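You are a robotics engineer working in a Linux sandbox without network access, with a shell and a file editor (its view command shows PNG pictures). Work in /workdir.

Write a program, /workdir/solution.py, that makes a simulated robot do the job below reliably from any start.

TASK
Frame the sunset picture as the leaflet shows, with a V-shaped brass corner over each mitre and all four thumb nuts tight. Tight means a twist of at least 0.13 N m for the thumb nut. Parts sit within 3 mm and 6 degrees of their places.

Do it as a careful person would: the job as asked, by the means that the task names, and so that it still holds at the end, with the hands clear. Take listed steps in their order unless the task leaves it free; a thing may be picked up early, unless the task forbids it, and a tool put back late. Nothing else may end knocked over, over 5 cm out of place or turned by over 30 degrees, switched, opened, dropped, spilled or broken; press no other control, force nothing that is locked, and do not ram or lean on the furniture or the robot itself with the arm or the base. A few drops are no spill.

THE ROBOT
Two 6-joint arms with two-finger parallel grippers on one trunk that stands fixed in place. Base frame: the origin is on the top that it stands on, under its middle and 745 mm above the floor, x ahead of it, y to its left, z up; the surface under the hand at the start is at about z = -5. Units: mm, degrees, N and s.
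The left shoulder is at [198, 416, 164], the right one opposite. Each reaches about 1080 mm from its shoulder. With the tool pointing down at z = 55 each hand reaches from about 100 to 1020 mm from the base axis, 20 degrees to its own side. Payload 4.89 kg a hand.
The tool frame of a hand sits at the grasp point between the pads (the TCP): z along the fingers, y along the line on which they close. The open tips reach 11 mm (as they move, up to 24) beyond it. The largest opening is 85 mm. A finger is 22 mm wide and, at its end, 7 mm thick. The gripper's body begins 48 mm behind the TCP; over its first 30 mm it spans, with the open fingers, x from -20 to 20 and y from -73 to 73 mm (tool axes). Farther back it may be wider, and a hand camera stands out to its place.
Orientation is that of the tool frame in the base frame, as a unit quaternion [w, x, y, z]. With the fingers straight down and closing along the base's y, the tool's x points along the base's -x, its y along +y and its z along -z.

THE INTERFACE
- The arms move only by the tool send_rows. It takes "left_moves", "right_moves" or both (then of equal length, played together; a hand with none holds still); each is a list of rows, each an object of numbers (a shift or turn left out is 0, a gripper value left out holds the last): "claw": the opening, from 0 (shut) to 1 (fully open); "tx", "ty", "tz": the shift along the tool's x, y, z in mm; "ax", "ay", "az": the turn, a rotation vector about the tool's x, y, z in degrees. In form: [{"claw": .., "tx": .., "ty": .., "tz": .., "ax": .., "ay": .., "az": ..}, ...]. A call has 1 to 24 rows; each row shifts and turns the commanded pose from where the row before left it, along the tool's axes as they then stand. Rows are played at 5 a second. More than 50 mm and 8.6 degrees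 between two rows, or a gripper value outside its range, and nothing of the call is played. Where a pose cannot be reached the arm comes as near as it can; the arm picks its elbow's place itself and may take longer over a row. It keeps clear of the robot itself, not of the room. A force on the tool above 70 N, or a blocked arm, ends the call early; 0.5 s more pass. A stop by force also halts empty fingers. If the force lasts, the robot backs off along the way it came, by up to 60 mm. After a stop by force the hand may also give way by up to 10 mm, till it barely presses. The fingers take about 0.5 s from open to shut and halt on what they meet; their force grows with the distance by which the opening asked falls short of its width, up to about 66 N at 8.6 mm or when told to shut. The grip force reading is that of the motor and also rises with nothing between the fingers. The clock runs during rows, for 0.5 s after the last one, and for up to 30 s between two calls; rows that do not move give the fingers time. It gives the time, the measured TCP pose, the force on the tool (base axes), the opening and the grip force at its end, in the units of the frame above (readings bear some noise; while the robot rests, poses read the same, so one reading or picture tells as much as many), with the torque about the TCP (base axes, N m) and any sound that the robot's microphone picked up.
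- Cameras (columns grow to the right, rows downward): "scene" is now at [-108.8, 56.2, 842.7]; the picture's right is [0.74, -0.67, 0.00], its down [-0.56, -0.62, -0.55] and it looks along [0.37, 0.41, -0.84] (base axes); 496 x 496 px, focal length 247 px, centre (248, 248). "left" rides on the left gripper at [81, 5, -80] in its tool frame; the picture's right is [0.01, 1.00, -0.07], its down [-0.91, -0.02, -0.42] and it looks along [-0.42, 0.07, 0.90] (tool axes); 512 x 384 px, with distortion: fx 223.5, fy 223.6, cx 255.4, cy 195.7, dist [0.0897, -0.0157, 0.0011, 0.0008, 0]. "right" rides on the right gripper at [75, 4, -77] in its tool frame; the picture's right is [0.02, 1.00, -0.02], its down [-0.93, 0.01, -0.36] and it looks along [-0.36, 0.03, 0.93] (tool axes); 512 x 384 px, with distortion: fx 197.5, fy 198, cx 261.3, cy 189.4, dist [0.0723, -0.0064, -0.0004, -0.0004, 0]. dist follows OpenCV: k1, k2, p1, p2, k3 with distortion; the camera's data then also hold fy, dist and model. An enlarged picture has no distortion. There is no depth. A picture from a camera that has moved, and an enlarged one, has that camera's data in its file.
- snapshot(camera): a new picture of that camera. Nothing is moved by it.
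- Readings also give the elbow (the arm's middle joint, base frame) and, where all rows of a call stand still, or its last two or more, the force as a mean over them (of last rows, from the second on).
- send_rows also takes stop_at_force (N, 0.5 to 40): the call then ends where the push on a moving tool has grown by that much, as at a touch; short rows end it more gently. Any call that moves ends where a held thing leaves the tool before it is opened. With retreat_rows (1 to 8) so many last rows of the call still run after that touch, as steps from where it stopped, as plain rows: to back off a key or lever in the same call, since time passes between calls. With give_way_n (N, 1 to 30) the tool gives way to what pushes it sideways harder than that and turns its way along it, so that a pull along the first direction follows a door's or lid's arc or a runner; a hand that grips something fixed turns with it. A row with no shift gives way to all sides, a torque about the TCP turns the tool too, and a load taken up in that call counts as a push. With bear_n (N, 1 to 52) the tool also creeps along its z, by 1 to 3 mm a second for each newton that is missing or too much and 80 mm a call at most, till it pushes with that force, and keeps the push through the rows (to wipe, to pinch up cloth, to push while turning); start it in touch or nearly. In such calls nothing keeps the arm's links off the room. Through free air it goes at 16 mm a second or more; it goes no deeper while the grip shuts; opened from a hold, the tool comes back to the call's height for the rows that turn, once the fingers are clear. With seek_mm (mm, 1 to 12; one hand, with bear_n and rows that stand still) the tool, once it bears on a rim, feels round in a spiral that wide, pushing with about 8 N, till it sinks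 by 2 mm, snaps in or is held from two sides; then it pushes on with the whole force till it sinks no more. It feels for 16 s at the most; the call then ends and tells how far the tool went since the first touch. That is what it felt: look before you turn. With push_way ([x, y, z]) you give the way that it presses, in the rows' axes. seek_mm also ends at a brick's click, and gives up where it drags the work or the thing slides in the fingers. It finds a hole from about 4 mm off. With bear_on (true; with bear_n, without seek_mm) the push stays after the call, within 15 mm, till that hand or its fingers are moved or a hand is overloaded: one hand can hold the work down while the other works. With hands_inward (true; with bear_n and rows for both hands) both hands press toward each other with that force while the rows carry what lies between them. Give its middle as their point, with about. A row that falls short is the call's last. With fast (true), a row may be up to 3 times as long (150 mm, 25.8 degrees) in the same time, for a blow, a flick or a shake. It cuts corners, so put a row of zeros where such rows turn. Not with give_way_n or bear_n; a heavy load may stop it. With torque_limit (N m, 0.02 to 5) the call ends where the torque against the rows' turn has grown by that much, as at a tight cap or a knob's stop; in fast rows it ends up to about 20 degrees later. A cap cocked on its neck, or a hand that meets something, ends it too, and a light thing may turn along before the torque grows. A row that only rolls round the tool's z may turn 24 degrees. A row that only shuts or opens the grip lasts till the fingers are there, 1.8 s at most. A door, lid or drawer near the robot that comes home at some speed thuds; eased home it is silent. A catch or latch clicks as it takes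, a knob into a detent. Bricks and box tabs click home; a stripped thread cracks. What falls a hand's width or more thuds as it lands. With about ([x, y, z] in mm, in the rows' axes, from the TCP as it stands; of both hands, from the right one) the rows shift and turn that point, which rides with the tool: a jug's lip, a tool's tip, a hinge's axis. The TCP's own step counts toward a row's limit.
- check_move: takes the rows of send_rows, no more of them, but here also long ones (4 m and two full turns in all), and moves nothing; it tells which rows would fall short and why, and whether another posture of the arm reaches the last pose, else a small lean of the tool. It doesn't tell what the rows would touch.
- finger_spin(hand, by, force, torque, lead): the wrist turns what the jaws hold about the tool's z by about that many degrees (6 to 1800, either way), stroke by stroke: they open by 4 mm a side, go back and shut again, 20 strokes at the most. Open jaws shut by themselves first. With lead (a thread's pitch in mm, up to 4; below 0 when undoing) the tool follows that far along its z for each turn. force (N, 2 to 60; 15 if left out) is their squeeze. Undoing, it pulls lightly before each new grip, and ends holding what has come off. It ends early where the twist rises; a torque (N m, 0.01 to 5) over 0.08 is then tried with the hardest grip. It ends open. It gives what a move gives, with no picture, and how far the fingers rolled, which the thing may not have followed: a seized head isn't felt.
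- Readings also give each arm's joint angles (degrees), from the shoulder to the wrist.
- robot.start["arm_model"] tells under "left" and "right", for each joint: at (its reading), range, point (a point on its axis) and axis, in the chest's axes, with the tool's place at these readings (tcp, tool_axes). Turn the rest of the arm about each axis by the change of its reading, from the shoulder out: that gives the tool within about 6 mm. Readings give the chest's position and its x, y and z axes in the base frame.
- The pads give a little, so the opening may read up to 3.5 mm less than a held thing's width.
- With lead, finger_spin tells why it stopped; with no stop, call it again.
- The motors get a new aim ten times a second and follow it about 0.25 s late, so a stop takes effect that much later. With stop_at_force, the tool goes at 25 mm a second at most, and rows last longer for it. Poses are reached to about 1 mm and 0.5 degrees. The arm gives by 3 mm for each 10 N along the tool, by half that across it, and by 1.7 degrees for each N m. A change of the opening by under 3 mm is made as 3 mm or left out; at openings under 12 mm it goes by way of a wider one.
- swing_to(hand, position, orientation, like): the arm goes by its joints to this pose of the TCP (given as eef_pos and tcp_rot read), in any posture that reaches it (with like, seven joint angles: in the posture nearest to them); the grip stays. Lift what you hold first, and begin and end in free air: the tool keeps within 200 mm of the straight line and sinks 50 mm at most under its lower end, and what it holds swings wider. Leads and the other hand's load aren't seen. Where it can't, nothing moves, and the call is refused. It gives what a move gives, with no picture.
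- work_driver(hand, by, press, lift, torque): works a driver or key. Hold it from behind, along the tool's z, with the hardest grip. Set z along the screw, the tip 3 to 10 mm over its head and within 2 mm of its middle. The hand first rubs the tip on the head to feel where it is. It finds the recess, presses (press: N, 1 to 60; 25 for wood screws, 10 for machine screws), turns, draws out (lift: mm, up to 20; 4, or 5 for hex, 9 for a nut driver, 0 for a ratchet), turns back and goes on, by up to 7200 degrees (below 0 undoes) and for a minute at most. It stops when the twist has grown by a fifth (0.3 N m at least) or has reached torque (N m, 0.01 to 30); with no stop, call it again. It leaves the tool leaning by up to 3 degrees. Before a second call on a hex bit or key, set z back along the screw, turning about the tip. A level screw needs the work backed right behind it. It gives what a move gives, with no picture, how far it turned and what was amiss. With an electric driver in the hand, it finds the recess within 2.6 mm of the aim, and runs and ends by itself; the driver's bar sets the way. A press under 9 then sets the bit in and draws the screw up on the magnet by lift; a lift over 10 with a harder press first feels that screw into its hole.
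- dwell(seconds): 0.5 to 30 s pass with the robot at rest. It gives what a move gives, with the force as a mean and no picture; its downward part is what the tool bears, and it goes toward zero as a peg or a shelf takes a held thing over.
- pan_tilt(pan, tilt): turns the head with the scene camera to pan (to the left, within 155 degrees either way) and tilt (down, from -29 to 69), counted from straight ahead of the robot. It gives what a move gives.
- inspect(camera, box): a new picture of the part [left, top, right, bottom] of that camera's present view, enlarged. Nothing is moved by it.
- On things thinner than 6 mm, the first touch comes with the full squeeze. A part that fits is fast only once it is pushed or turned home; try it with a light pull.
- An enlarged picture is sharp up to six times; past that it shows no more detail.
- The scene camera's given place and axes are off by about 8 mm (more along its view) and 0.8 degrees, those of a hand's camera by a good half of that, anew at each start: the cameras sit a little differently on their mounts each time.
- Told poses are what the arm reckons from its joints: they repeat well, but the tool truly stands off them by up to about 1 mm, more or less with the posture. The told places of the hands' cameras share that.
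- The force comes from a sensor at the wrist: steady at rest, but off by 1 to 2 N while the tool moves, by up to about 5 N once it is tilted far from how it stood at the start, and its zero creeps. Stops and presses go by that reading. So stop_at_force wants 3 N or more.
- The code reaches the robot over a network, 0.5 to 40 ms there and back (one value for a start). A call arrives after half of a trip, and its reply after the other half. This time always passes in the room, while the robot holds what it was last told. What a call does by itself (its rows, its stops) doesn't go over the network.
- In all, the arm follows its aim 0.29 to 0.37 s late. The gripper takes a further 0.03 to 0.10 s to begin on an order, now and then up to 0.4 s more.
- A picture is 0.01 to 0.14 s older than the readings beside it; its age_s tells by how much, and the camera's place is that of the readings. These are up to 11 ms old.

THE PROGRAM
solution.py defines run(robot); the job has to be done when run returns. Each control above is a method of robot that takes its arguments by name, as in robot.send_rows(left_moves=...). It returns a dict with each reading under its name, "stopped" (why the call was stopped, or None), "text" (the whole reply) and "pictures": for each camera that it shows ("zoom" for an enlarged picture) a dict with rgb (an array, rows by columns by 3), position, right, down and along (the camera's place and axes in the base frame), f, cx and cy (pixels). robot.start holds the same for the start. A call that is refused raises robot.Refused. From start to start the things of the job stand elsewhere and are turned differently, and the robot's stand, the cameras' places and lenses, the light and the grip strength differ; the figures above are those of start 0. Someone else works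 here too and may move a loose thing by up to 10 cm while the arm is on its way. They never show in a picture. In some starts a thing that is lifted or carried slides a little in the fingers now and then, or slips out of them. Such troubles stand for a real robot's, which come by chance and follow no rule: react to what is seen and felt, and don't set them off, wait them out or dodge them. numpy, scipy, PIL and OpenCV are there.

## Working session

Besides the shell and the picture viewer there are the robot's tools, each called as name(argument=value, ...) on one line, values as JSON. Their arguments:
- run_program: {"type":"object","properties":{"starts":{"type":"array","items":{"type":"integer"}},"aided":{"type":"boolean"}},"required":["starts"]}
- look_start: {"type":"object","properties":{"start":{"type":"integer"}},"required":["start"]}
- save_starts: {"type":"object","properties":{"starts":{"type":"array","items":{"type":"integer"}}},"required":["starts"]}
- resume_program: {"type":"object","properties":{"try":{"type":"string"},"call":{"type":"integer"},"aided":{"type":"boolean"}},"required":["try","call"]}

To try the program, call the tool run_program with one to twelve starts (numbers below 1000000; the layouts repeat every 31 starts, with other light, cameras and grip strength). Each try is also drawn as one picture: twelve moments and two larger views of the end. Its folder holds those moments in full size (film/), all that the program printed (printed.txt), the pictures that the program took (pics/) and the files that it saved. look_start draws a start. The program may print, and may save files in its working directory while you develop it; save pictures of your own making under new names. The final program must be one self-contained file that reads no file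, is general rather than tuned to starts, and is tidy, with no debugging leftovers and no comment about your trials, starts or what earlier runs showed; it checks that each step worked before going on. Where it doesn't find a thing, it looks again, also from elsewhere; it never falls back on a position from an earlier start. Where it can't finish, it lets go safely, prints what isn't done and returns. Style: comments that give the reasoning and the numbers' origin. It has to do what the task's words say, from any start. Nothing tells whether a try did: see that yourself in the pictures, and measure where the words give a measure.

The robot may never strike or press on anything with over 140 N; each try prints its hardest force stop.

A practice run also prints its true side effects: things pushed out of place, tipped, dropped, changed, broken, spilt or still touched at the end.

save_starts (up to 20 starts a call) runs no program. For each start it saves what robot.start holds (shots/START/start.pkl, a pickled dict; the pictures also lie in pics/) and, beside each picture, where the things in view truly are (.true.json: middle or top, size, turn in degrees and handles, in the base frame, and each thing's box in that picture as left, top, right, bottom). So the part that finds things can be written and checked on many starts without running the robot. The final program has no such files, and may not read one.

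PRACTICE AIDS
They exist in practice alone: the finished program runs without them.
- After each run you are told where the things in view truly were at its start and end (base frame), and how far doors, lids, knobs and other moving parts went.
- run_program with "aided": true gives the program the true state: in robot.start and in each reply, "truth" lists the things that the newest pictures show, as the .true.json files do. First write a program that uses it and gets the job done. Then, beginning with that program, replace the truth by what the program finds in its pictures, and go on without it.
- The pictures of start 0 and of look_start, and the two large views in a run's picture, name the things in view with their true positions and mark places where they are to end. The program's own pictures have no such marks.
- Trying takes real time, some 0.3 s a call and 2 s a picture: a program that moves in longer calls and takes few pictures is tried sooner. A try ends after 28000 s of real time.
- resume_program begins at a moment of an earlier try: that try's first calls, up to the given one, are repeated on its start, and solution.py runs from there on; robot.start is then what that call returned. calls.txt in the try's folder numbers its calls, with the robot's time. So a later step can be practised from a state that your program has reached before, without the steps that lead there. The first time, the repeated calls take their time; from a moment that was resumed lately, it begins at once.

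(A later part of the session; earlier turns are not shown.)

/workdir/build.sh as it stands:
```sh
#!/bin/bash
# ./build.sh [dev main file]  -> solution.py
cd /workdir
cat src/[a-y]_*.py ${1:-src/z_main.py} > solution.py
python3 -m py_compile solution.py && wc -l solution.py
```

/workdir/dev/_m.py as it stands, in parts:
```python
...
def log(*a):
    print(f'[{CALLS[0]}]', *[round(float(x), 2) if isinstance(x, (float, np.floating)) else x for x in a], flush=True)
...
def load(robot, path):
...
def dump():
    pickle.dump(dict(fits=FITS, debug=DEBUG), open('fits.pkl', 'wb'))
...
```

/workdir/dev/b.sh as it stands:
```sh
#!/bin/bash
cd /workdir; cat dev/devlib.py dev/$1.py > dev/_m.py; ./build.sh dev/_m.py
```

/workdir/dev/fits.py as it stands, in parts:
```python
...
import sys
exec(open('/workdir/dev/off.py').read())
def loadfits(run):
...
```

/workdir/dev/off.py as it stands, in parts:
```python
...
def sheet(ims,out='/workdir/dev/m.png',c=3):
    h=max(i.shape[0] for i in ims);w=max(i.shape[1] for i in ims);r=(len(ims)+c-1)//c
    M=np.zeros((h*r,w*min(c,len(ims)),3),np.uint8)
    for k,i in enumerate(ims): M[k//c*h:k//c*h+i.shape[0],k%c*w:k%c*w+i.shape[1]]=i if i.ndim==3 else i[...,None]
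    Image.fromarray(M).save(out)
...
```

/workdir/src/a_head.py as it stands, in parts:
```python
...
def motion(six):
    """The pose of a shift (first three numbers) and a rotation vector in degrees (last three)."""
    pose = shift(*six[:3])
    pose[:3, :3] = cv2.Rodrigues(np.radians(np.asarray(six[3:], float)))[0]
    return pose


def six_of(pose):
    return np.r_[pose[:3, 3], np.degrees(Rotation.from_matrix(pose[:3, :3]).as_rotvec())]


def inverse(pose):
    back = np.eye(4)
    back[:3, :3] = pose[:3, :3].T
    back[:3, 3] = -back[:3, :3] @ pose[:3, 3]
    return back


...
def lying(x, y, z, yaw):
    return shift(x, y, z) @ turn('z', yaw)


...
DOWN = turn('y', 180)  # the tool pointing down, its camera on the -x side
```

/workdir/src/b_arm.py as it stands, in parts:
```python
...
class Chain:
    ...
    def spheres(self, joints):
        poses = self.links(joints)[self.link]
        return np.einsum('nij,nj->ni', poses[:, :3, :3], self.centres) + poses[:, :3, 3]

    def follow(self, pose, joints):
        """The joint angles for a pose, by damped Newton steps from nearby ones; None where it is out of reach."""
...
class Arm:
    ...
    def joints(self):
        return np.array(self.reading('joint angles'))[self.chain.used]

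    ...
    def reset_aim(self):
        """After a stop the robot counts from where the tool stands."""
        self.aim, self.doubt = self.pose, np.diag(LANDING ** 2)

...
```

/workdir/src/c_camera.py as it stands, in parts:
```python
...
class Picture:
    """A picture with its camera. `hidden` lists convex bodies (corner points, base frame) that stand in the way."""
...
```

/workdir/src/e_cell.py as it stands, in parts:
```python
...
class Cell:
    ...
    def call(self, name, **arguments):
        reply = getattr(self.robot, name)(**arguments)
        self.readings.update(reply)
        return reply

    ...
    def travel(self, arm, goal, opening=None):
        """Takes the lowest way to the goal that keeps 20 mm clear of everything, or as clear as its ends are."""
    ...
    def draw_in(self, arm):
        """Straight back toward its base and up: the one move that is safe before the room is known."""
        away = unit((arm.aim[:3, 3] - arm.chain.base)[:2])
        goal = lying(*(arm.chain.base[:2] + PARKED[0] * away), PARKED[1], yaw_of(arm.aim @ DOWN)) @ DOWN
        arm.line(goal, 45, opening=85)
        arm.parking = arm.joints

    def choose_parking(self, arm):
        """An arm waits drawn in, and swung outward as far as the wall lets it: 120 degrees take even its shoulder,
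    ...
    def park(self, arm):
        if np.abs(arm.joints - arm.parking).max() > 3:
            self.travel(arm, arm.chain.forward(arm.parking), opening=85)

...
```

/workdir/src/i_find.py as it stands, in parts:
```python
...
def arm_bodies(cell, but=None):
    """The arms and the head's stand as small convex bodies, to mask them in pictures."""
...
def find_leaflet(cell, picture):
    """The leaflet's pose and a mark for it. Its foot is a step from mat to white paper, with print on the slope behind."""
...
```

```bash
cd /workdir && cat dev/tab.txt | awk '/^==/{print} /panel/{print}' | paste - - | cut -c1-170; for s in 0 1 6 12; do echo == $s; cat runs/024_start$s/printed.txt | cut -c1-200 | head -40; done
```

```text
== 0 [207.1, 919.4, 331.1] [382.6, 67.9, 300.7] [47.7, 56.7]	    frame back panel (211,660,21 y88 t0)[250, 198, 51]
== 1 [558.6, 52.1, 315.0] [503.8, -359.0, 239.6] [8.5, 64.2]	    frame back panel (220,27,18 y-7 t0)[226, 179, 46]
== 2 [551.5, 286.8, 270.4] [537.2, -161.5, 275.7] [18.1, 63.3]	    frame back panel (375,185,24 y-91 t0)[248, 196, 50]
== 3 [573.8, 226.6, 294.1] [523.0, -202.6, 240.9] [17.4, 65.4]	    frame back panel (268,107,18 y-90 t0)[230, 182, 47]
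== 4 [632.2, 194.4, 298.4] [491.8, -269.8, 281.3] [8.3, 67.1]	    frame back panel (298,21,23 y68 t0)[227, 180, 46]
== 5 [510.9, 231.9, 242.8] [519.3, -213.2, 240.5] [14.7, 60.1]	    frame back panel (295,126,21 y-89 t0)[248, 196, 50]
== 6 [515.6, 399.5, 237.1] [474.6, 18.4, 271.5] [29.8, 57.7]	    frame back panel (264,324,20 y-82 t0)[221, 175, 45]
== 7 [549.7, 112.8, 309.1] [562.1, -419.6, 250.7] [8.0, 56.0]	    frame back panel (358,67,22 y-98 t0)[241, 190, 49]
== 8 [634.2, 471.3, 307.1] [558.6, -54.6, 283.3] [24.9, 68.8]	    frame back panel (255,203,20 y-6 t0)[239, 189, 48]
== 9 [500.0, 254.4, 271.3] [647.9, -275.3, 274.4] [13.3, 67.4]	    frame back panel (257,62,20 y-177 t0)[228, 180, 46]
== 10 [560.2, -34.7, 306.4] [430.8, -453.5, 335.4] [4.1, 68.7]	    frame back panel (284,9,23 y-90 t0)[225, 178, 46]
== 11 [160.2, 801.0, 294.9] [474.4, 17.8, 298.2] [42.7, 64.1]	    frame back panel (319,588,17 y-14 t0)[238, 188, 48]
== 12 [463.4, 540.5, 329.5] [386.3, 41.5, 336.7] [29.2, 47.4]	    frame back panel (546,645,18 y-48 t0)[246, 195, 50]
== 13 [434.2, 480.0, 285.3] [466.6, 89.3, 247.5] [37.0, 60.7]	    frame back panel (292,380,16 y-93 t0)[236, 186, 48]
== 14 [540.2, 149.5, 285.1] [526.2, -381.1, 301.8] [8.0, 65.8]	    frame back panel (327,63,16 y-91 t0)[250, 198, 51]
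== 15 [594.1, 217.2, 301.7] [531.2, -353.3, 313.4] [9.3, 67.8]	    frame back panel (317,144,13 y-10 t0)[223, 176, 45]
== 16 [548.4, 119.4, 256.7] [566.0, -446.2, 302.7] [1.9, 64.3]	    frame back panel (355,6,21 y-92 t0)[223, 177, 45]
== 17 [657.7, 284.7, 287.0] [650.7, -253.3, 301.1] [19.4, 68.8]	    frame back panel (313,172,16 y177 t0)[224, 177, 45]
== 18 [552.2, 98.6, 328.0] [637.5, -394.3, 247.6] [7.3, 57.0]	    frame back panel (309,67,25 y-90 t0)[256, 203, 52]
== 19 [575.7, 659.2, 339.6] [611.4, -273.7, 305.9] [17.4, 61.7]	    frame back panel (300,128,19 y-75 t0)[245, 194, 50]
== 20 [634.3, 319.3, 323.7] [541.2, -148.6, 338.9] [16.3, 61.3]	    frame back panel (332,183,19 y168 t0)[237, 187, 48]
== 21 [401.8, 543.3, 277.7] [387.7, 24.6, 323.8] [23.6, 57.7]	    frame back panel (347,299,22 y-86 t0)[243, 192, 49]
== 22 [474.0, 21.1, 278.4] [653.5, -282.2, 272.2] [9.7, 66.5]	    frame back panel (280,15,16 y-179 t0)[247, 195, 50]
== 23 [612.2, 73.2, 270.1] [463.1, -317.2, 270.2] [9.4, 66.8]	    frame back panel (330,78,23 y-85 t0)[230, 182, 47]
== 24 [553.8, 221.9, 348.0] [602.9, -161.3, 322.4] [21.9, 60.8]	    frame back panel (304,164,26 y-85 t0)[256, 202, 52]
== 25 [561.0, -2.4, 324.2] [582.0, -556.3, 258.0] [5.6, 68.0]	    frame back panel (232,-16,24 y-93 t0)[240, 190, 49]
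== 26 [504.1, 245.9, 331.5] [522.2, -205.3, 242.8] [13.1, 65.5]	    frame back panel (221,141,19 y178 t0)[230, 182, 47]
== 27 [552.5, 228.8, 273.3] [591.2, -256.2, 330.7] [17.2, 66.3]	    frame back panel (340,141,24 y-92 t0)[258, 204, 52]
== 28 [475.4, 500.1, 311.3] [474.3, -16.7, 340.6] [22.7, 63.2]	    frame back panel (272,236,20 y-11 t0)[232, 183, 47]
== 29 [474.2, 31.5, 298.8] [615.1, -398.3, 266.2] [2.2, 56.3]	    frame back panel (242,21,21 y174 t0)[234, 185, 47]
== 30 [551.3, 105.0, 260.6] [559.7, -483.4, 296.1] [6.0, 60.4]	    frame back panel (328,44,22 y-81 t0)[235, 186, 48]
== 31 [207.0, 920.8, 264.2] [465.5, 90.9, 246.3] [37.6, 52.9]	    frame back panel (211,660,21 y88 t0)[250, 198, 51]
== 32 [546.8, 126.1, 342.0] [483.3, -413.1, 285.4] [6.8, 65.9]	    frame back panel (220,27,18 y-7 t0)[226, 179, 46]
== 33 [679.8, 340.8, 253.3] [536.8, -163.3, 242.7] [16.8, 64.4]	    frame back panel (375,185,24 y-91 t0)[248, 196, 50]
== 0
[0] leaflet 0.18 [513.19 617.3   -5.     4.     0.  ]
[3] left [-147.49  -23.84   96.09   72.25   90.01  -23.95]
[3] right [-147.33  -23.83   96.09   72.25   89.99  -23.98]
[8] -350 True [276.   221.3  330.5   93.81   9.82]
[11] -100 True [321.5  532.3  330.   -85.92   9.82]
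[14] 150 True [305.1  780.9  329.2  -85.92   9.98]
[17] 400 True [ 287.3  1030.8   328.9   -85.94    9.99]
[20] 650 True [ 278.1  1164.    319.2   -85.94    9.99]
[20] back False [ 278.1  1164.    319.2   -85.94    9.99]
[20] ['corner', 'corner', 'corner', 'corner', 'long rail', 'long rail', 'mount', 'nut', 'nut', 'nut', 'nut', 'pane', 'picture', 'short rail', 'short rail', 'spacer']
[35] 0 True
[38] 1 True
[41] 2 True
[44] 3 True
[47] 4 True
[50] 5 True
[53] 6 True
[57] 7 True
[61] 8 True
[69] [np.float64(9.360448719716807), np.float64(9.360448719716807)] 9.18
== 1
[0] leaflet 0.27 [528.4   -4.79  -5.     6.     0.  ]
[3] left [-147.58  -23.84   96.1    72.26   90.    -23.96]
[3] right [-146.2   -23.84   96.11   72.27   90.    -23.96]
[7] -350 True [ 298.   -207.6   284.9    96.26   24.94]
[10] -100 True [ 292.6  -155.5   332.6    96.11    9.82]
[13] 150 True [265.7   92.5  331.5   96.19  10.08]
[16] 400 True [240.6  341.   332.4   96.19  10.08]
Traceback (most recent call last):
  File "solution.py", line 1473, in run
    p=view(cell,arm,apply(cell.leaflet,[-230,y,0]),430,(yaw-90,yaw+90),(10,-10,-25,-40)); log(y,p is not None,P(arm.pose))
  File "solution.py", line 1334, in view
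    cell.travel(arm, pose, opening=85)
    ~~~~~~~~~~~^^^^^^^^^^^^^^^^^^^^^^^
  File "solution.py", line 784, in travel
    raise Trouble(f'the {arm.name} arm finds no clear way to {goal[:3, 3].round()}')
<run_path>.Trouble: the left arm finds no clear way to [214. 590. 332.]
== 6
[0] leaflet 0.17 [526.72 137.08  -5.     4.     0.  ]
[3] left [-146.33  -23.84   96.11   72.28   90.    -23.96]
[3] right [-147.29  -23.84   96.11   72.27   90.    -23.94]
[7] -350 True [ 344.6  -214.4   328.2    93.9    10.15]
[10] -100 True [327.5   33.8  328.6   93.89  10.07]
[13] 150 True [310.1  283.2  329.5   93.91  10.07]
[16] 400 True [292.1  533.   328.5   93.91  10.07]
[19] 650 True [274.5  782.   329.5   93.91  10.23]
[22] back True [174.9  899.1  278.   124.02  20.08]
[22] ['corner', 'corner', 'corner', 'corner', 'long rail', 'long rail', 'mount', 'nut', 'nut', 'nut', 'nut', 'pane', 'picture', 'short rail', 'short rail', 'spacer']
[37] 0 True
[40] 1 True
[43] 2 True
[46] 3 True
[49] 4 True
[52] 5 True
[55] 6 True
[58] 7 True
[61] 8 True
[62]    TEXT left hand out of reach, approached as far as the arm can: row 4 (row 4: the arm would meet the robot's body; short by 9.0 mm and 0.0 degrees)
Traceback (most recent call last):
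  File "solution.py", line 1488, in run
    extra['touch']=[(cell.panel.pose[2,3]+feel_height(cell,arm,pl,0.0)) for pl in ((0,0),(40,20))]; log(extra['touch'],cell.panel.pose[2,3])
                                          ~~~~~~~~~~~^^^^^^^^^^^^^^^^^
  File "solution.py", line 894, in feel_height
    cell.travel(arm, shift(z=above) @ tool, opening=0)
    ~~~~~~~~~~~^^^^^^^^^^^^^^^^^^^^^^^^^^^^^^^^^^^^^^^
  File "solution.py", line 792, in travel
    raise Trouble(f'the {arm.name} arm stopped {distance:.0f} mm short of {goal[:3, 3].round()}: {stopped}')
<run_path>.Trouble: the left arm stopped 8 mm short of [264. 324.  44.]: None
== 12
[0] leaflet 0.26 [778.43 419.73  -5.   -38.     0.  ]
[3] left [-145.47  -23.86   96.13   72.29   89.99  -23.96]
[3] right [ 30.6 -24.   96.3  72.3  89.8  30.6]
[6] -350 True [384.2  301.9  323.9   52.15   9.85]
[9] -100 True [538.1  499.   323.6   52.15   9.85]
[12] 150 True [692.7  695.   323.    52.15   9.85]
[15] 400 True [ 771.8   773.    299.5  -128.31   10.22]
[18] 650 True [ 842.3   863.1   195.6  -127.98   39.9 ]
[18] back False [ 842.3   863.1   195.6  -127.98   39.9 ]
[18] ['corner', 'corner', 'corner', 'corner', 'long rail', 'long rail', 'mount', 'nut', 'nut', 'nut', 'nut', 'pane', 'picture', 'short rail', 'short rail', 'spacer']
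[24] 0 True
[27] 1 True
[30] 2 True
[33] 3 True
[36] 4 True
[39] 5 True
[42] 6 True
[45] 7 True
[49] 8 True
[57] [np.float64(7.160448719716806), np.float64(6.860448719716809)] 6.37
```

```bash
cd /workdir && cat > dev/showdata.py <<'E'
# python3 dev/showdata.py rundir regex cols scale
import sys,re
exec(open('/workdir/dev/off.py').read())
D=pickle.load(open(glob.glob(f'/workdir/runs/{sys.argv[1]}/data.pkl')[0],'rb'))
ims=[]
for d in D['data']:
    if re.search(sys.argv[2],d['tag']):
        im=np.ascontiguousarray(d['data']['rgb']).copy(); cv2.putText(im,d['tag'],(3,14),0,.5,(255,0,255))
        k=float(sys.argv[4]) if len(sys.argv)>4 else 1
        ims.append(cv2.resize(im,None,fx=k,fy=k,interpolation=cv2.INTER_AREA))
sheet(ims,c=int(sys.argv[3]))
E
python3 dev/showdata.py 024_start0 'survey|rack|in|back' 3 1
```

```text
(no output)
```

View /workdir/dev/m.png

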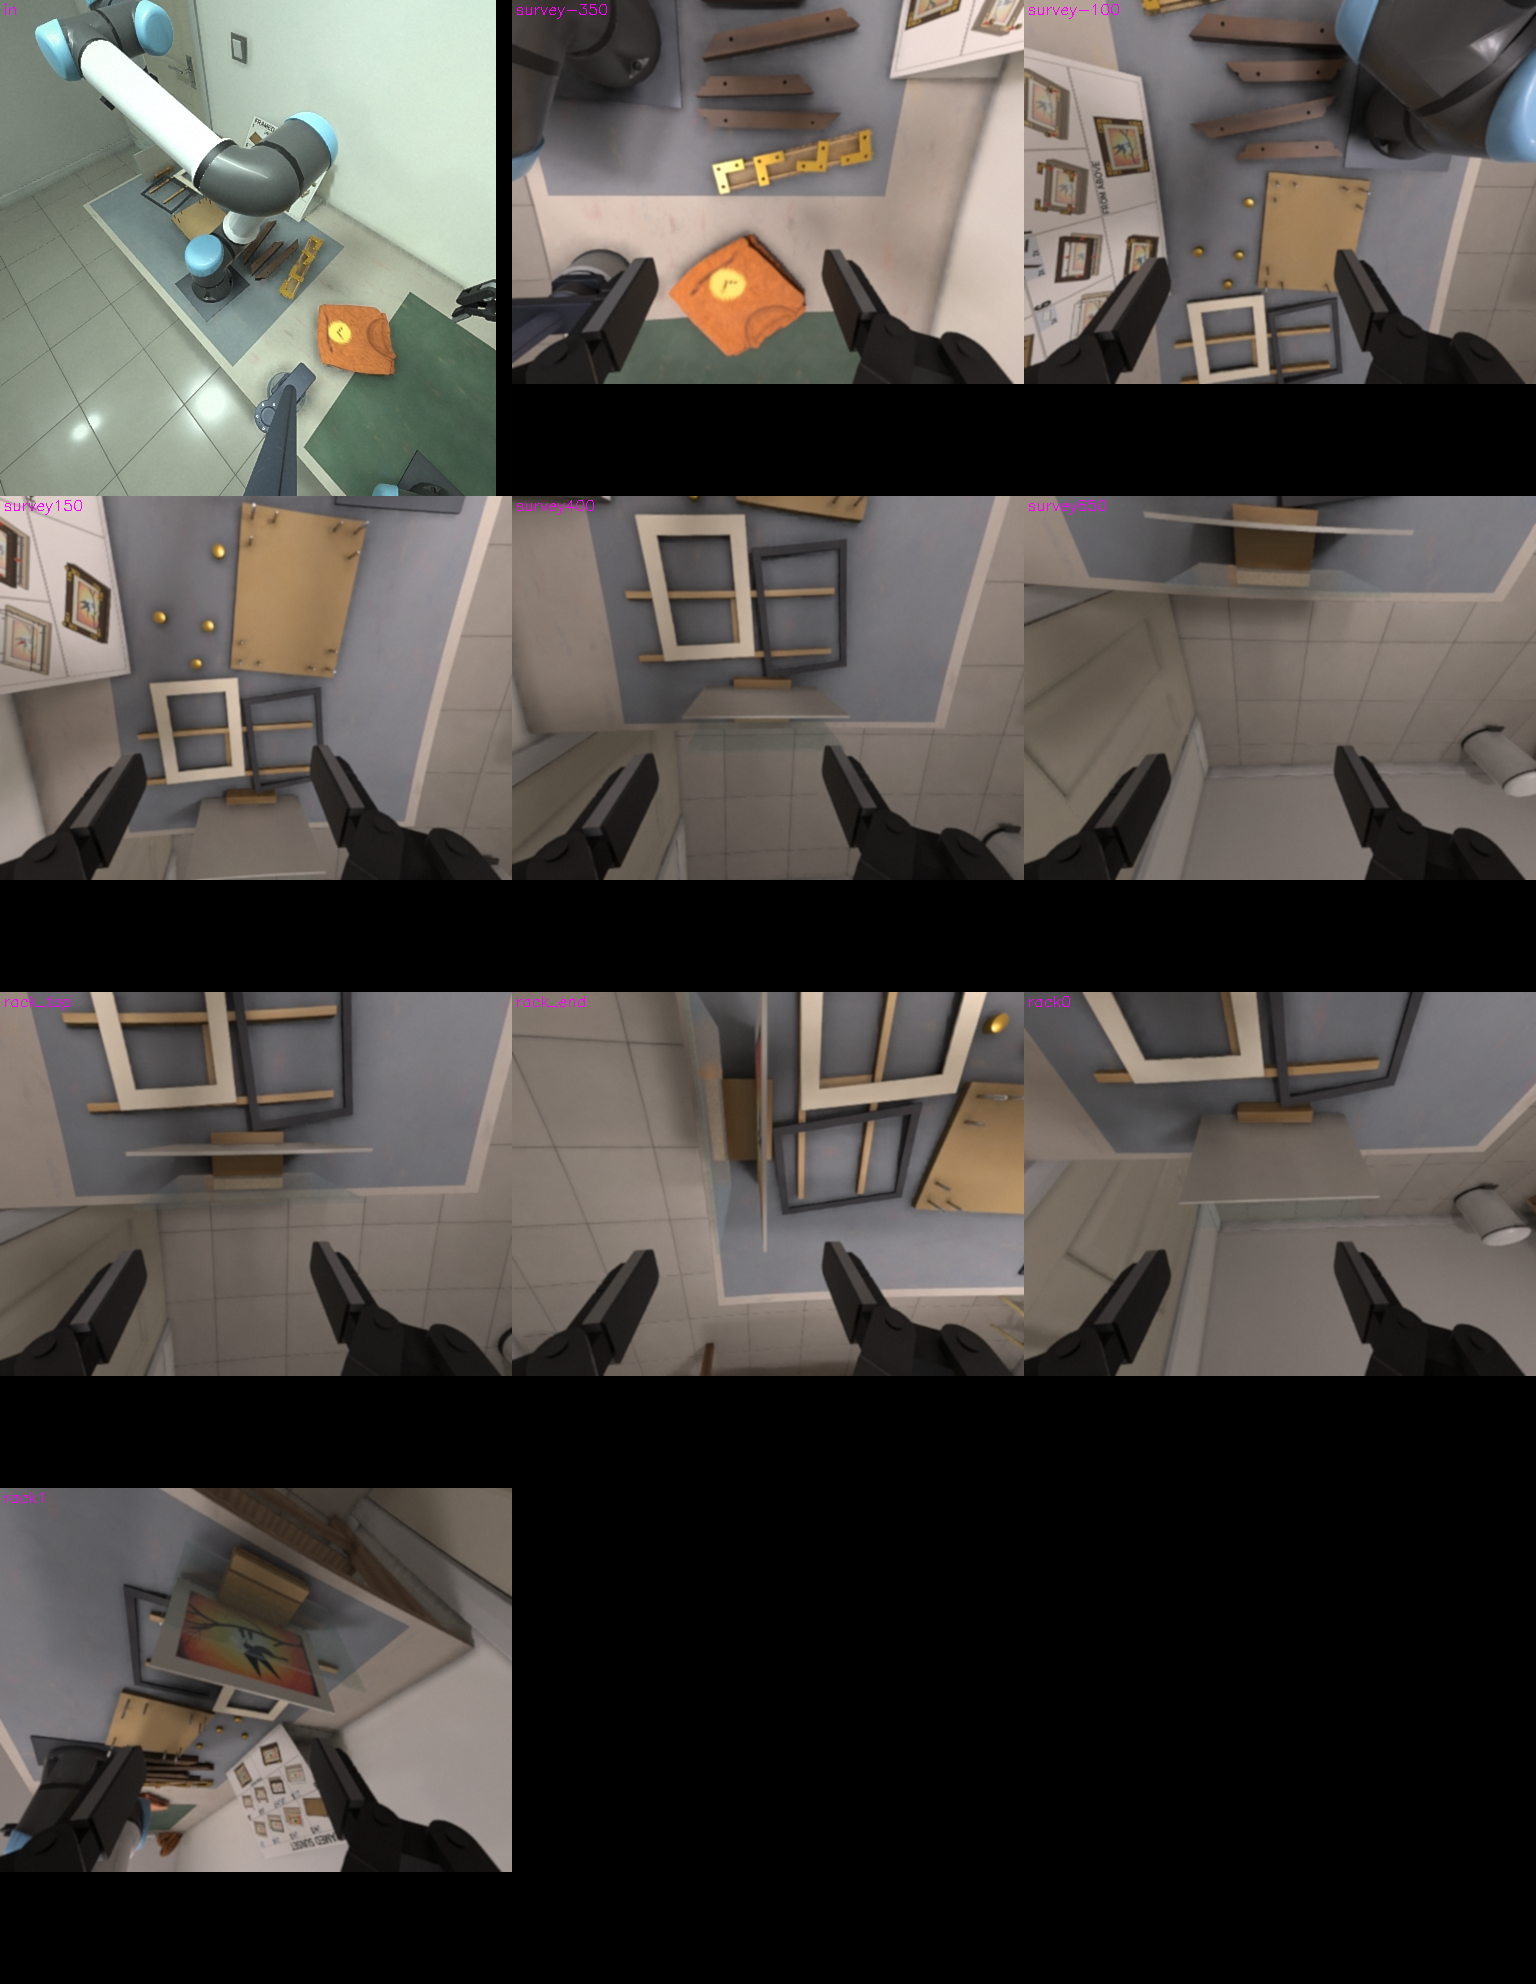

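```bash
cd /workdir && python3 - <<'E'
import pickle
s=pickle.load(open('shots/0/start.pkl','rb'))
import numpy as np
for k,v in s['arm_model']['left'].items(): print(k,np.round(v,2).tolist())
E
cat > dev/m3.py <<'E'
def probe(cell,arm,tag,out):
    for z in (20,70,150,330):
        for rel in (0,90,-90,170):
            poses=[]
            az=-20
            for r in np.arange(330,135,-10):
                p=arm.chain.base[:2]+r*np.array([np.cos(np.radians(az)),np.sin(np.radians(az))])
                poses.append(lying(*p,z,az+rel)@DOWN)
            rows=[];here=arm.aim
            for p in poses:
                step=np.round(six_of(inverse(here)@p),1); rows.append(dict(zip(('tx','ty','tz','ax','ay','az'),step.tolist()))); here=here@motion(step)
            r=cell.call('check_move',left_moves=rows)
            print(tag,z,rel,r['text'][:420].replace('\n',' | '))
            out.append((tag,z,rel,poses,r['text'],arm.joints))
@guarded
def run(robot):
    cell=Cell(robot); arm=cell.left; out=[]
    m,cell.leaflet=find_leaflet(cell,Picture(robot.start['pictures']['scene'],hidden=arm_bodies(cell)))
    for a in (cell.left,cell.right): cell.draw_in(a)
    for a in (cell.left,cell.right): cell.choose_parking(a)
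    cell.park(cell.right)
    az=-20; p=arm.chain.base[:2]+340*np.array([np.cos(np.radians(az)),np.sin(np.radians(az))])
    goal=lying(*p,400,az)@DOWN
    cell.travel(arm,goal,opening=30)
    log(arm.joints)
    probe(cell,arm,'normal',out)
    j=arm.joints.copy()
    for like in ([j[0],j[1]+25,j[2]-25,j[3]-180,-90,j[5]+180 if j[5]<0 else j[5]-180],):
        jj=arm.chain.follow(goal,like); log('flipped',jj)
        q=Rotation.from_matrix(goal[:3,:3]).as_quat()
        l=[jj[0],jj[1],0,*jj[2:]]
        r=cell.call('swing_to',hand='left',position=goal[:3,3].tolist(),orientation=[q[3],*q[:3]],like=[float(v) for v in l])
        print(r['text']); arm.reset_aim()
    log(arm.joints)
    cell.call('snapshot',camera='scene')
    probe(cell,arm,'flipped',out)
    pickle.dump(out,open('probe.pkl','wb'))
E
dev/b.sh m3
```

```text
at [-88.54, 1.55, 0.0, 90.76, 92.25, 89.89, -88.44]
range [[-170.0, 170.0], [-95.0, 112.0], [0.0, 0.0], [2.0, 164.0], [-66.0, 273.0], [-170.0, 170.0], [-175.0, 175.0]]
point [[60.0, 420.0, 0.0], [198.0, 416.5, 0.0], [198.0, 416.5, 0.0], [67.3, 431.3, 424.9], [77.2, 822.9, 409.1], [204.2, 819.7, 409.1], [206.9, 919.5, 309.0]]
axis [[0.0, 0.0, -1.0], [-1.0, 0.03, 0.0], [0.0, 0.0, 0.0], [-1.0, 0.03, 0.0], [1.0, -0.03, 0.0], [0.03, 1.0, -0.0], [-0.0, 0.0, 1.0]]
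1481 solution.pyTraceback (most recent call last):
  File "<stdin>", line 4, in <module>
    return _wrapfunc(a, 'round', decimals=decimals, out=out)
    return _wrapit(obj, method, *args, **kwds)
    result = getattr(arr, method)(*args, **kwds)
numpy._core._exceptions._UFuncOutputCastingError: Cannot cast ufunc 'multiply' output from dtype('float64') to dtype('bool') with casting rule 'same_kind'
```

run_program(starts=[1], aided=true)

```text
start 1: the program ran to its end; ended at 13 s after 38 calls; force stops 0; side effects: none; picture: runs/025_start1/film.png
truly, at the start (base frame, mm): frame back panel middle [220.0, 27.0, 18.0], turned -7.0 degrees; sunset picture middle [283.0, 461.0, 72.0], turned -175.0 degrees; black spacer middle [255.0, 288.0, 3.0], turned -83.0 degrees; cream window mount middle [444.0, 295.0, 7.0], turned -96.0 degrees; long frame rail middle [299.0, -293.0, 5.0], turned 3.0 degrees; short frame rail middle [366.0, -231.0, 5.0], turned 1.0 degrees; long frame rail middle [324.0, -187.0, 5.0], turned 5.0 degrees; short frame rail middle [378.0, -116.0, 5.0], turned 21.0 degrees; brass corner middle [212.0, -410.0, 9.0], turned 116.0 degrees; brass corner middle [287.0, -401.0, 9.0], turned -66.0 degrees; brass corner middle [361.0, -384.0, 9.0], turned 108.0 degrees; brass corner middle [434.0, -363.0, 9.0], turned 89.0 degrees; thumb nut middle [477.0, 47.0, 1.0], turned -77.0 degrees; thumb nut middle [388.0, 8.0, 1.0], turned 107.0 degrees; thumb nut middle [392.0, 95.0, 1.0], turned 150.0 degrees; thumb nut middle [472.0, 153.0, 1.0], turned 52.0 degrees
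truly, at the end (base frame, mm): frame back panel middle [220.0, 27.0, 18.0], turned -7.0 degrees; sunset picture middle [283.0, 461.0, 72.0], turned -175.0 degrees; black spacer middle [255.0, 288.0, 3.0], turned -83.0 degrees; cream window mount middle [444.0, 295.0, 7.0], turned -96.0 degrees; clear pane middle [279.0, 503.0, 72.0], turned -175.0 degrees; long frame rail middle [299.0, -293.0, 5.0], turned 3.0 degrees; short frame rail middle [366.0, -231.0, 5.0], turned 1.0 degrees; long frame rail middle [324.0, -187.0, 5.0], turned 5.0 degrees; short frame rail middle [378.0, -116.0, 5.0], turned 21.0 degrees; brass corner middle [212.0, -410.0, 9.0], turned 116.0 degrees; brass corner middle [287.0, -401.0, 9.0], turned -66.0 degrees; brass corner middle [361.0, -384.0, 9.0], turned 108.0 degrees; brass corner middle [434.0, -363.0, 9.0], turned 89.0 degrees; thumb nut middle [477.0, 47.0, 1.0], turned -77.0 degrees; thumb nut middle [388.0, 8.0, 1.0], turned 107.0 degrees; thumb nut middle [392.0, 95.0, 1.0], turned 150.0 degrees
reaches the last pose from here; it does with the too
flipped 150 -90 left hand would fall short: row 16, 17, 18, 19, 20 (row 16: the arm would meet the robot's body; short by 4.0 mm and 0.0 degrees; no clear posture reaches the last pose from here; it does with the tool turned by [5.0, 14.0, 0.0] degrees about the base axes)
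[34]    TEXT left hand would fall short: row 16, 17, 18, 19, 20 (row 16: the arm would meet the robot's body; short by 10.0 mm and 0.0 degrees; no clear posture reaches the last pose from here; it does with the to
flipped 150 170 left hand would fall short: row 16, 17, 18, 19, 20 (row 16: the arm would meet the robot's body; short by 10.0 mm and 0.0 degrees; no clear posture reaches the last pose from here; it does with the tool turned by [26.0, -15.0, 0.0] degrees about the base axes)
[35]    TEXT left hand would fall short: row 19, 20 (row 19: the arm would meet the robot's body; short by 9.0 mm and 0.0 degrees; no clear posture reaches the last pose from here; it does with the tool turned by 
flipped 330 0 left hand would fall short: row 19, 20 (row 19: the arm would meet the robot's body; short by 9.0 mm and 0.0 degrees; no clear posture reaches the last pose from here; it does with the tool turned by [-6.0, 14.0, 0.0] degrees about the base axes)
[36]    TEXT left hand would fall short: row 19, 20 (row 19: the arm would meet the robot's body; short by 9.0 mm and 0.0 degrees; no clear posture reaches the last pose from here; it does with the tool turned by 
flipped 330 90 left hand would fall short: row 19, 20 (row 19: the arm would meet the robot's body; short by 9.0 mm and 0.0 degrees; no clear posture reaches the last pose from here; it does with the tool turned by [-6.0, 14.0, 0.0] degrees about the base axes)
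[37]    TEXT left hand would fall short: row 19, 20 (row 19: the arm would meet the robot's body; short by 9.0 mm and 0.0 degrees; another posture of the arm reaches the last pose)
flipped 330 -90 left hand would fall short: row 19, 20 (row 19: the arm would meet the robot's body; short by 9.0 mm and 0.0 degrees; another posture of the arm reaches the last pose)
[38]    TEXT left hand would fall short: row 19, 20 (row 19: the arm would meet the robot's body; short by 9.0 mm and 0.0 degrees; another posture of the arm reaches the last pose)
flipped 330 170 left hand would fall short: row 19, 20 (row 19: the arm would meet the robot's body; short by 9.0 mm and 0.0 degrees; another posture of the arm reaches the last pose)
```

```bash
cd /workdir && grep -v TEXT runs/025_start1/printed.txt | cut -c1-330 | sed 's/left hand would fall short: //; s/the arm would meet the robot.s body/BODY/; s/\(row [0-9]*\)[0-9, ]* (/\1 (/' | head -70
```

```text
[4] [ -3.1 -23.3 100.3  76.8  90.2 -23. ]
normal 20 0 row 9 (row 9: BODY; short by 5.0 mm and 0.0 degrees; no clear posture reaches the last pose from here; it does with the tool turned by [10.0, 28.0, 0.0] degrees about the base axes)
normal 20 90 row 9 (row 9: BODY; short by 5.0 mm and 0.0 degrees; no clear posture reaches the last pose from here; it does with the tool turned by [10.0, 28.0, 0.0] degrees about the base axes)
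normal 20 -90 row 9 (row 9: BODY; short by 5.0 mm and 0.0 degrees; no clear posture reaches the last pose from here; it does with the tool turned by [10.0, 28.0, 0.0] degrees about the base axes)
normal 20 170 row 9 (row 9: BODY; short by 5.0 mm and 0.0 degrees; no clear posture reaches the last pose from here; it does with the tool turned by [14.0, 4.0, 0.0] degrees about the base axes)
normal 70 0 row 15 (row 15: BODY; short by 11.0 mm and 0.0 degrees; no clear posture reaches the last pose from here; it does with the tool turned by [10.0, 28.0, 0.0] degrees about the base axes)
normal 70 90 row 15 (row 15: BODY; short by 11.0 mm and 0.0 degrees; no clear posture reaches the last pose from here; it does with the tool turned by [10.0, 28.0, 0.0] degrees about the base axes)
normal 70 -90 row 15 (row 15: BODY; short by 11.0 mm and 0.0 degrees; no clear posture reaches the last pose from here; it does with the tool turned by [10.0, 28.0, 0.0] degrees about the base axes)
normal 70 170 row 15 (row 15: BODY; short by 10.0 mm and 0.0 degrees; no clear posture reaches the last pose from here; it does with the tool turned by [15.0, 26.0, 0.0] degrees about the base axes)
normal 150 0 row 16 (row 16: BODY; short by 6.0 mm and 0.0 degrees; no clear posture reaches the last pose from here; it does with the tool turned by [10.0, 28.0, 0.0] degrees about the base axes)
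normal 150 90 row 16 (row 16: BODY; short by 4.0 mm and 0.0 degrees; no clear posture reaches the last pose from here; it does with the tool turned by [5.0, 14.0, 0.0] degrees about the base axes)
normal 150 -90 row 16 (row 16: BODY; short by 4.0 mm and 0.0 degrees; no clear posture reaches the last pose from here; it does with the tool turned by [5.0, 14.0, 0.0] degrees about the base axes)
normal 150 170 row 16 (row 16: BODY; short by 10.0 mm and 0.0 degrees; no clear posture reaches the last pose from here; it does with the tool turned by [26.0, -15.0, 0.0] degrees about the base axes)
normal 330 0 row 19 (row 19: BODY; short by 8.0 mm and 0.0 degrees; no clear posture reaches the last pose from here; it does with the tool turned by [-6.0, 14.0, 0.0] degrees about the base axes)
normal 330 90 row 19 (row 19: BODY; short by 8.0 mm and 0.0 degrees; no clear posture reaches the last pose from here; it does with the tool turned by [-6.0, 14.0, 0.0] degrees about the base axes)
normal 330 -90 row 19 (row 19: BODY; short by 8.0 mm and 0.0 degrees; another posture of the arm reaches the last pose)
normal 330 170 row 19 (row 19: BODY; short by 8.0 mm and 0.0 degrees; another posture of the arm reaches the last pose)
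[20] flipped [ -3.19   3.27  78.83 -97.9  -90.   156.8 ]
time: 12.9
left_eef_pos: [379.7, 304.1, 400.2]
left_tcp_rot: [-0.002, 0.173, 0.985, 0.001]
left_force: [-0.5, 0.8, 1.0]
left_wrist_torque: [-0.13, -0.09, 0.0]
left_opening: 30.4
left_grip_force: 0.4
left_joint angles: [-3.1, -23.3, 0.0, 100.3, 76.8, 90.2, -23.0]
left_elbow: [-108.0, 404.0, 554.0]
right_eef_pos: [-115.7, -699.2, 430.7]
right_tcp_rot: [0.0, 0.876, 0.482, -0.002]
right_force: [0.4, 0.3, 0.3]
right_wrist_torque: [-0.02, 0.07, 0.0]
right_opening: 85.2
right_grip_force: 0.1
right_joint angles: [-146.2, -24.0, 0.0, 96.1, 72.3, 90.0, -23.9]
right_elbow: [207.0, -329.9, 551.9]
chest position: [-0.1, -0.1, 163.8]
chest axes: [[1.0, 0.0, 0.0], [0.0, 1.0, 0.0], [0.0, 0.0, 1.0]]
head pan, tilt: [8.5, 64.2]
[21] [ -3.1 -23.3 100.3  76.8  90.2 -23. ]
flipped 20 0 row 9 (row 9: BODY; short by 5.0 mm and 0.0 degrees; no clear posture reaches the last pose from here; it does with the tool turned by [10.0, 28.0, 0.0] degrees about the base axes)
flipped 20 90 row 9 (row 9: BODY; short by 6.0 mm and 0.0 degrees; no clear posture reaches the last pose from here; it does with the tool turned by [10.0, 28.0, 0.0] degrees about the base axes)
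flipped 20 -90 row 9 (row 9: BODY; short by 6.0 mm and 0.0 degrees; no clear posture reaches the last pose from here; it does with the tool turned by [14.0, 6.0, 0.0] degrees about the base axes)
flipped 20 170 row 9 (row 9: BODY; short by 6.0 mm and 0.0 degrees; no clear posture reaches the last pose from here; it does with the tool turned by [14.0, 4.0, 0.0] degrees about the base axes)
flipped 70 0 row 14 (row 14: BODY; short by 4.0 mm and 0.0 degrees; no clear posture reaches the last pose from here; it does with the tool turned by [10.0, 28.0, 0.0] degrees about the base axes)
flipped 70 90 row 14 (row 14: BODY; short by 4.0 mm and 0.0 degrees; no clear posture reaches the last pose from here; it does with the tool turned by [10.0, 28.0, 0.0] degrees about the base axes)
flipped 70 -90 row 14 (row 14: BODY; short by 4.0 mm and 0.0 degrees; no clear posture reaches the last pose from here; it does with the tool turned by [10.0, 28.0, 0.0] degrees about the base axes)
flipped 70 170 row 14 (row 14: BODY; short by 4.0 mm and 0.0 degrees; no clear posture reaches the last pose from here; it does with the tool turned by [15.0, 26.0, 0.0] degrees about the base axes)
flipped 150 0 row 16 (row 16: BODY; short by 6.0 mm and 0.0 degrees; no clear posture reaches the last pose from here; it does with the tool turned by [10.0, 28.0, 0.0] degrees about the base axes)
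flipped 150 90 row 16 (row 16: BODY; short by 4.0 mm and 0.0 degrees; no clear posture reaches the last pose from here; it does with the tool turned by [5.0, 14.0, 0.0] degrees about the base axes)
flipped 150 -90 row 16 (row 16: BODY; short by 4.0 mm and 0.0 degrees; no clear posture reaches the last pose from here; it does with the tool turned by [5.0, 14.0, 0.0] degrees about the base axes)
flipped 150 170 row 16 (row 16: BODY; short by 10.0 mm and 0.0 degrees; no clear posture reaches the last pose from here; it does with the tool turned by [26.0, -15.0, 0.0] degrees about the base axes)
flipped 330 0 row 19 (row 19: BODY; short by 9.0 mm and 0.0 degrees; no clear posture reaches the last pose from here; it does with the tool turned by [-6.0, 14.0, 0.0] degrees about the base axes)
flipped 330 90 row 19 (row 19: BODY; short by 9.0 mm and 0.0 degrees; no clear posture reaches the last pose from here; it does with the tool turned by [-6.0, 14.0, 0.0] degrees about the base axes)
flipped 330 -90 row 19 (row 19: BODY; short by 9.0 mm and 0.0 degrees; another posture of the arm reaches the last pose)
flipped 330 170 row 19 (row 19: BODY; short by 9.0 mm and 0.0 degrees; another posture of the arm reaches the last pose)
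```

```bash
cd /workdir && cat > dev/t1.py <<'E'
exec(open('/workdir/dev/off.py').read())
class R: start=pickle.load(open('/workdir/shots/1/start.pkl','rb'))
cell=Cell(R); arm=cell.left; ch=arm.chain
for z,r in ((20,300),(20,270),(20,255),(44,260),(44,234),(70,230),(70,198),(150,185),(330,158)):
  for rel in (0,170):
    az=-20;p=ch.base[:2]+r*np.array([np.cos(np.radians(az)),np.sin(np.radians(az))])
    j=ch.follow(lying(*p,z,az+rel)@DOWN,[-10,0,150,50,90,rel-20])
    c=ch.spheres(j); G=np.linalg.norm(c[:,None]-c,axis=2)-ch.radii[:,None]-ch.radii
    print(z,r,rel,j.round(1),{(a,b):round(G[ch.link==a][:,ch.link==b].min()) for a,b in ((2,0),(3,0),(3,1),(4,0),(4,1),(5,0),(5,1))})
E
python3 dev/t1.py
```

```text
20 300 0 [ -6.5  -7.2 152.8 145.6  90.  -26.5] {(2, 0): 75, (3, 0): 78, (3, 1): 86, (4, 0): 92, (4, 1): 86, (5, 0): 108, (5, 1): 121}
20 300 170 [ -6.5  -7.2 152.8 145.6  90.  143.5] {(2, 0): 75, (3, 0): 78, (3, 1): 86, (4, 0): 92, (4, 1): 86, (5, 0): 165, (5, 1): 174}
20 270 0 [ -9.7 -13.4 156.9 143.5  90.  -29.8] {(2, 0): 48, (3, 0): 48, (3, 1): 61, (4, 0): 64, (4, 1): 61, (5, 0): 77, (5, 1): 91}
20 270 170 [ -9.8 -13.4 157.  143.5  90.  140.2] {(2, 0): 48, (3, 0): 48, (3, 1): 61, (4, 0): 64, (4, 1): 61, (5, 0): 130, (5, 1): 140}
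20 255 0 [-11.7 -17.2 159.  141.7  90.  -31.7] {(2, 0): 33, (3, 0): 33, (3, 1): 47, (4, 0): 51, (4, 1): 47, (5, 0): 61, (5, 1): 76}
20 255 170 [-11.7 -17.2 159.  141.7  90.  138.3] {(2, 0): 33, (3, 0): 33, (3, 1): 47, (4, 0): 51, (4, 1): 47, (5, 0): 113, (5, 1): 123}
44 260 0 [-11.  -22.1 156.  133.9  90.  -31. ] {(2, 0): 52, (3, 0): 52, (3, 1): 67, (4, 0): 71, (4, 1): 67, (5, 0): 61, (5, 1): 76}
44 260 170 [-11.  -22.1 156.  133.9  90.  139. ] {(2, 0): 52, (3, 0): 52, (3, 1): 67, (4, 0): 71, (4, 1): 67, (5, 0): 112, (5, 1): 124}
44 234 0 [-14.9 -30.3 158.9 128.7  90.  -34.9] {(2, 0): 30, (3, 0): 30, (3, 1): 48, (4, 0): 51, (4, 1): 48, (5, 0): 33, (5, 1): 51}
44 234 170 [-14.9 -30.3 158.9 128.7  90.  135.1] {(2, 0): 30, (3, 0): 30, (3, 1): 48, (4, 0): 51, (4, 1): 48, (5, 0): 79, (5, 1): 92}
70 230 0 [-15.6 -36.8 156.2 119.3  90.  -35.6] {(2, 0): 47, (3, 0): 47, (3, 1): 66, (4, 0): 70, (4, 1): 66, (5, 0): 28, (5, 1): 46}
70 230 170 [-15.6 -36.9 156.2 119.3  90.  134.4] {(2, 0): 47, (3, 0): 47, (3, 1): 66, (4, 0): 70, (4, 1): 66, (5, 0): 69, (5, 1): 81}
70 198 0 [-22.6 -50.1 158.6 108.6  90.  -42.6] {(2, 0): 28, (3, 0): 29, (3, 1): 50, (4, 0): 53, (4, 1): 50, (5, 0): -6, (5, 1): 18}
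70 198 170 [-22.6 -50.1 158.6 108.5  90.  127.4] {(2, 0): 28, (3, 0): 29, (3, 1): 50, (4, 0): 53, (4, 1): 50, (5, 0): 24, (5, 1): 37}
150 185 0 [-26.4 -59.  147.6  88.6  90.  -46.4] {(2, 0): 100, (3, 0): 102, (3, 1): 116, (4, 0): 127, (4, 1): 116, (5, 0): 15, (5, 1): 29}
150 185 170 [-26.4 -59.  147.7  88.6  90.  123.6] {(2, 0): 100, (3, 0): 102, (3, 1): 116, (4, 0): 127, (4, 1): 116, (5, 0): 9, (5, 1): 22}
330 158 0 [-38.  -58.3 120.2  61.8  90.  -58. ] {(2, 0): 242, (3, 0): 281, (3, 1): 245, (4, 0): 303, (4, 1): 245, (5, 0): 136, (5, 1): 134}
330 158 170 [-38.  -58.4 120.2  61.8  90.  112. ] {(2, 0): 242, (3, 0): 281, (3, 1): 245, (4, 0): 303, (4, 1): 245, (5, 0): 135, (5, 1): 131}
```

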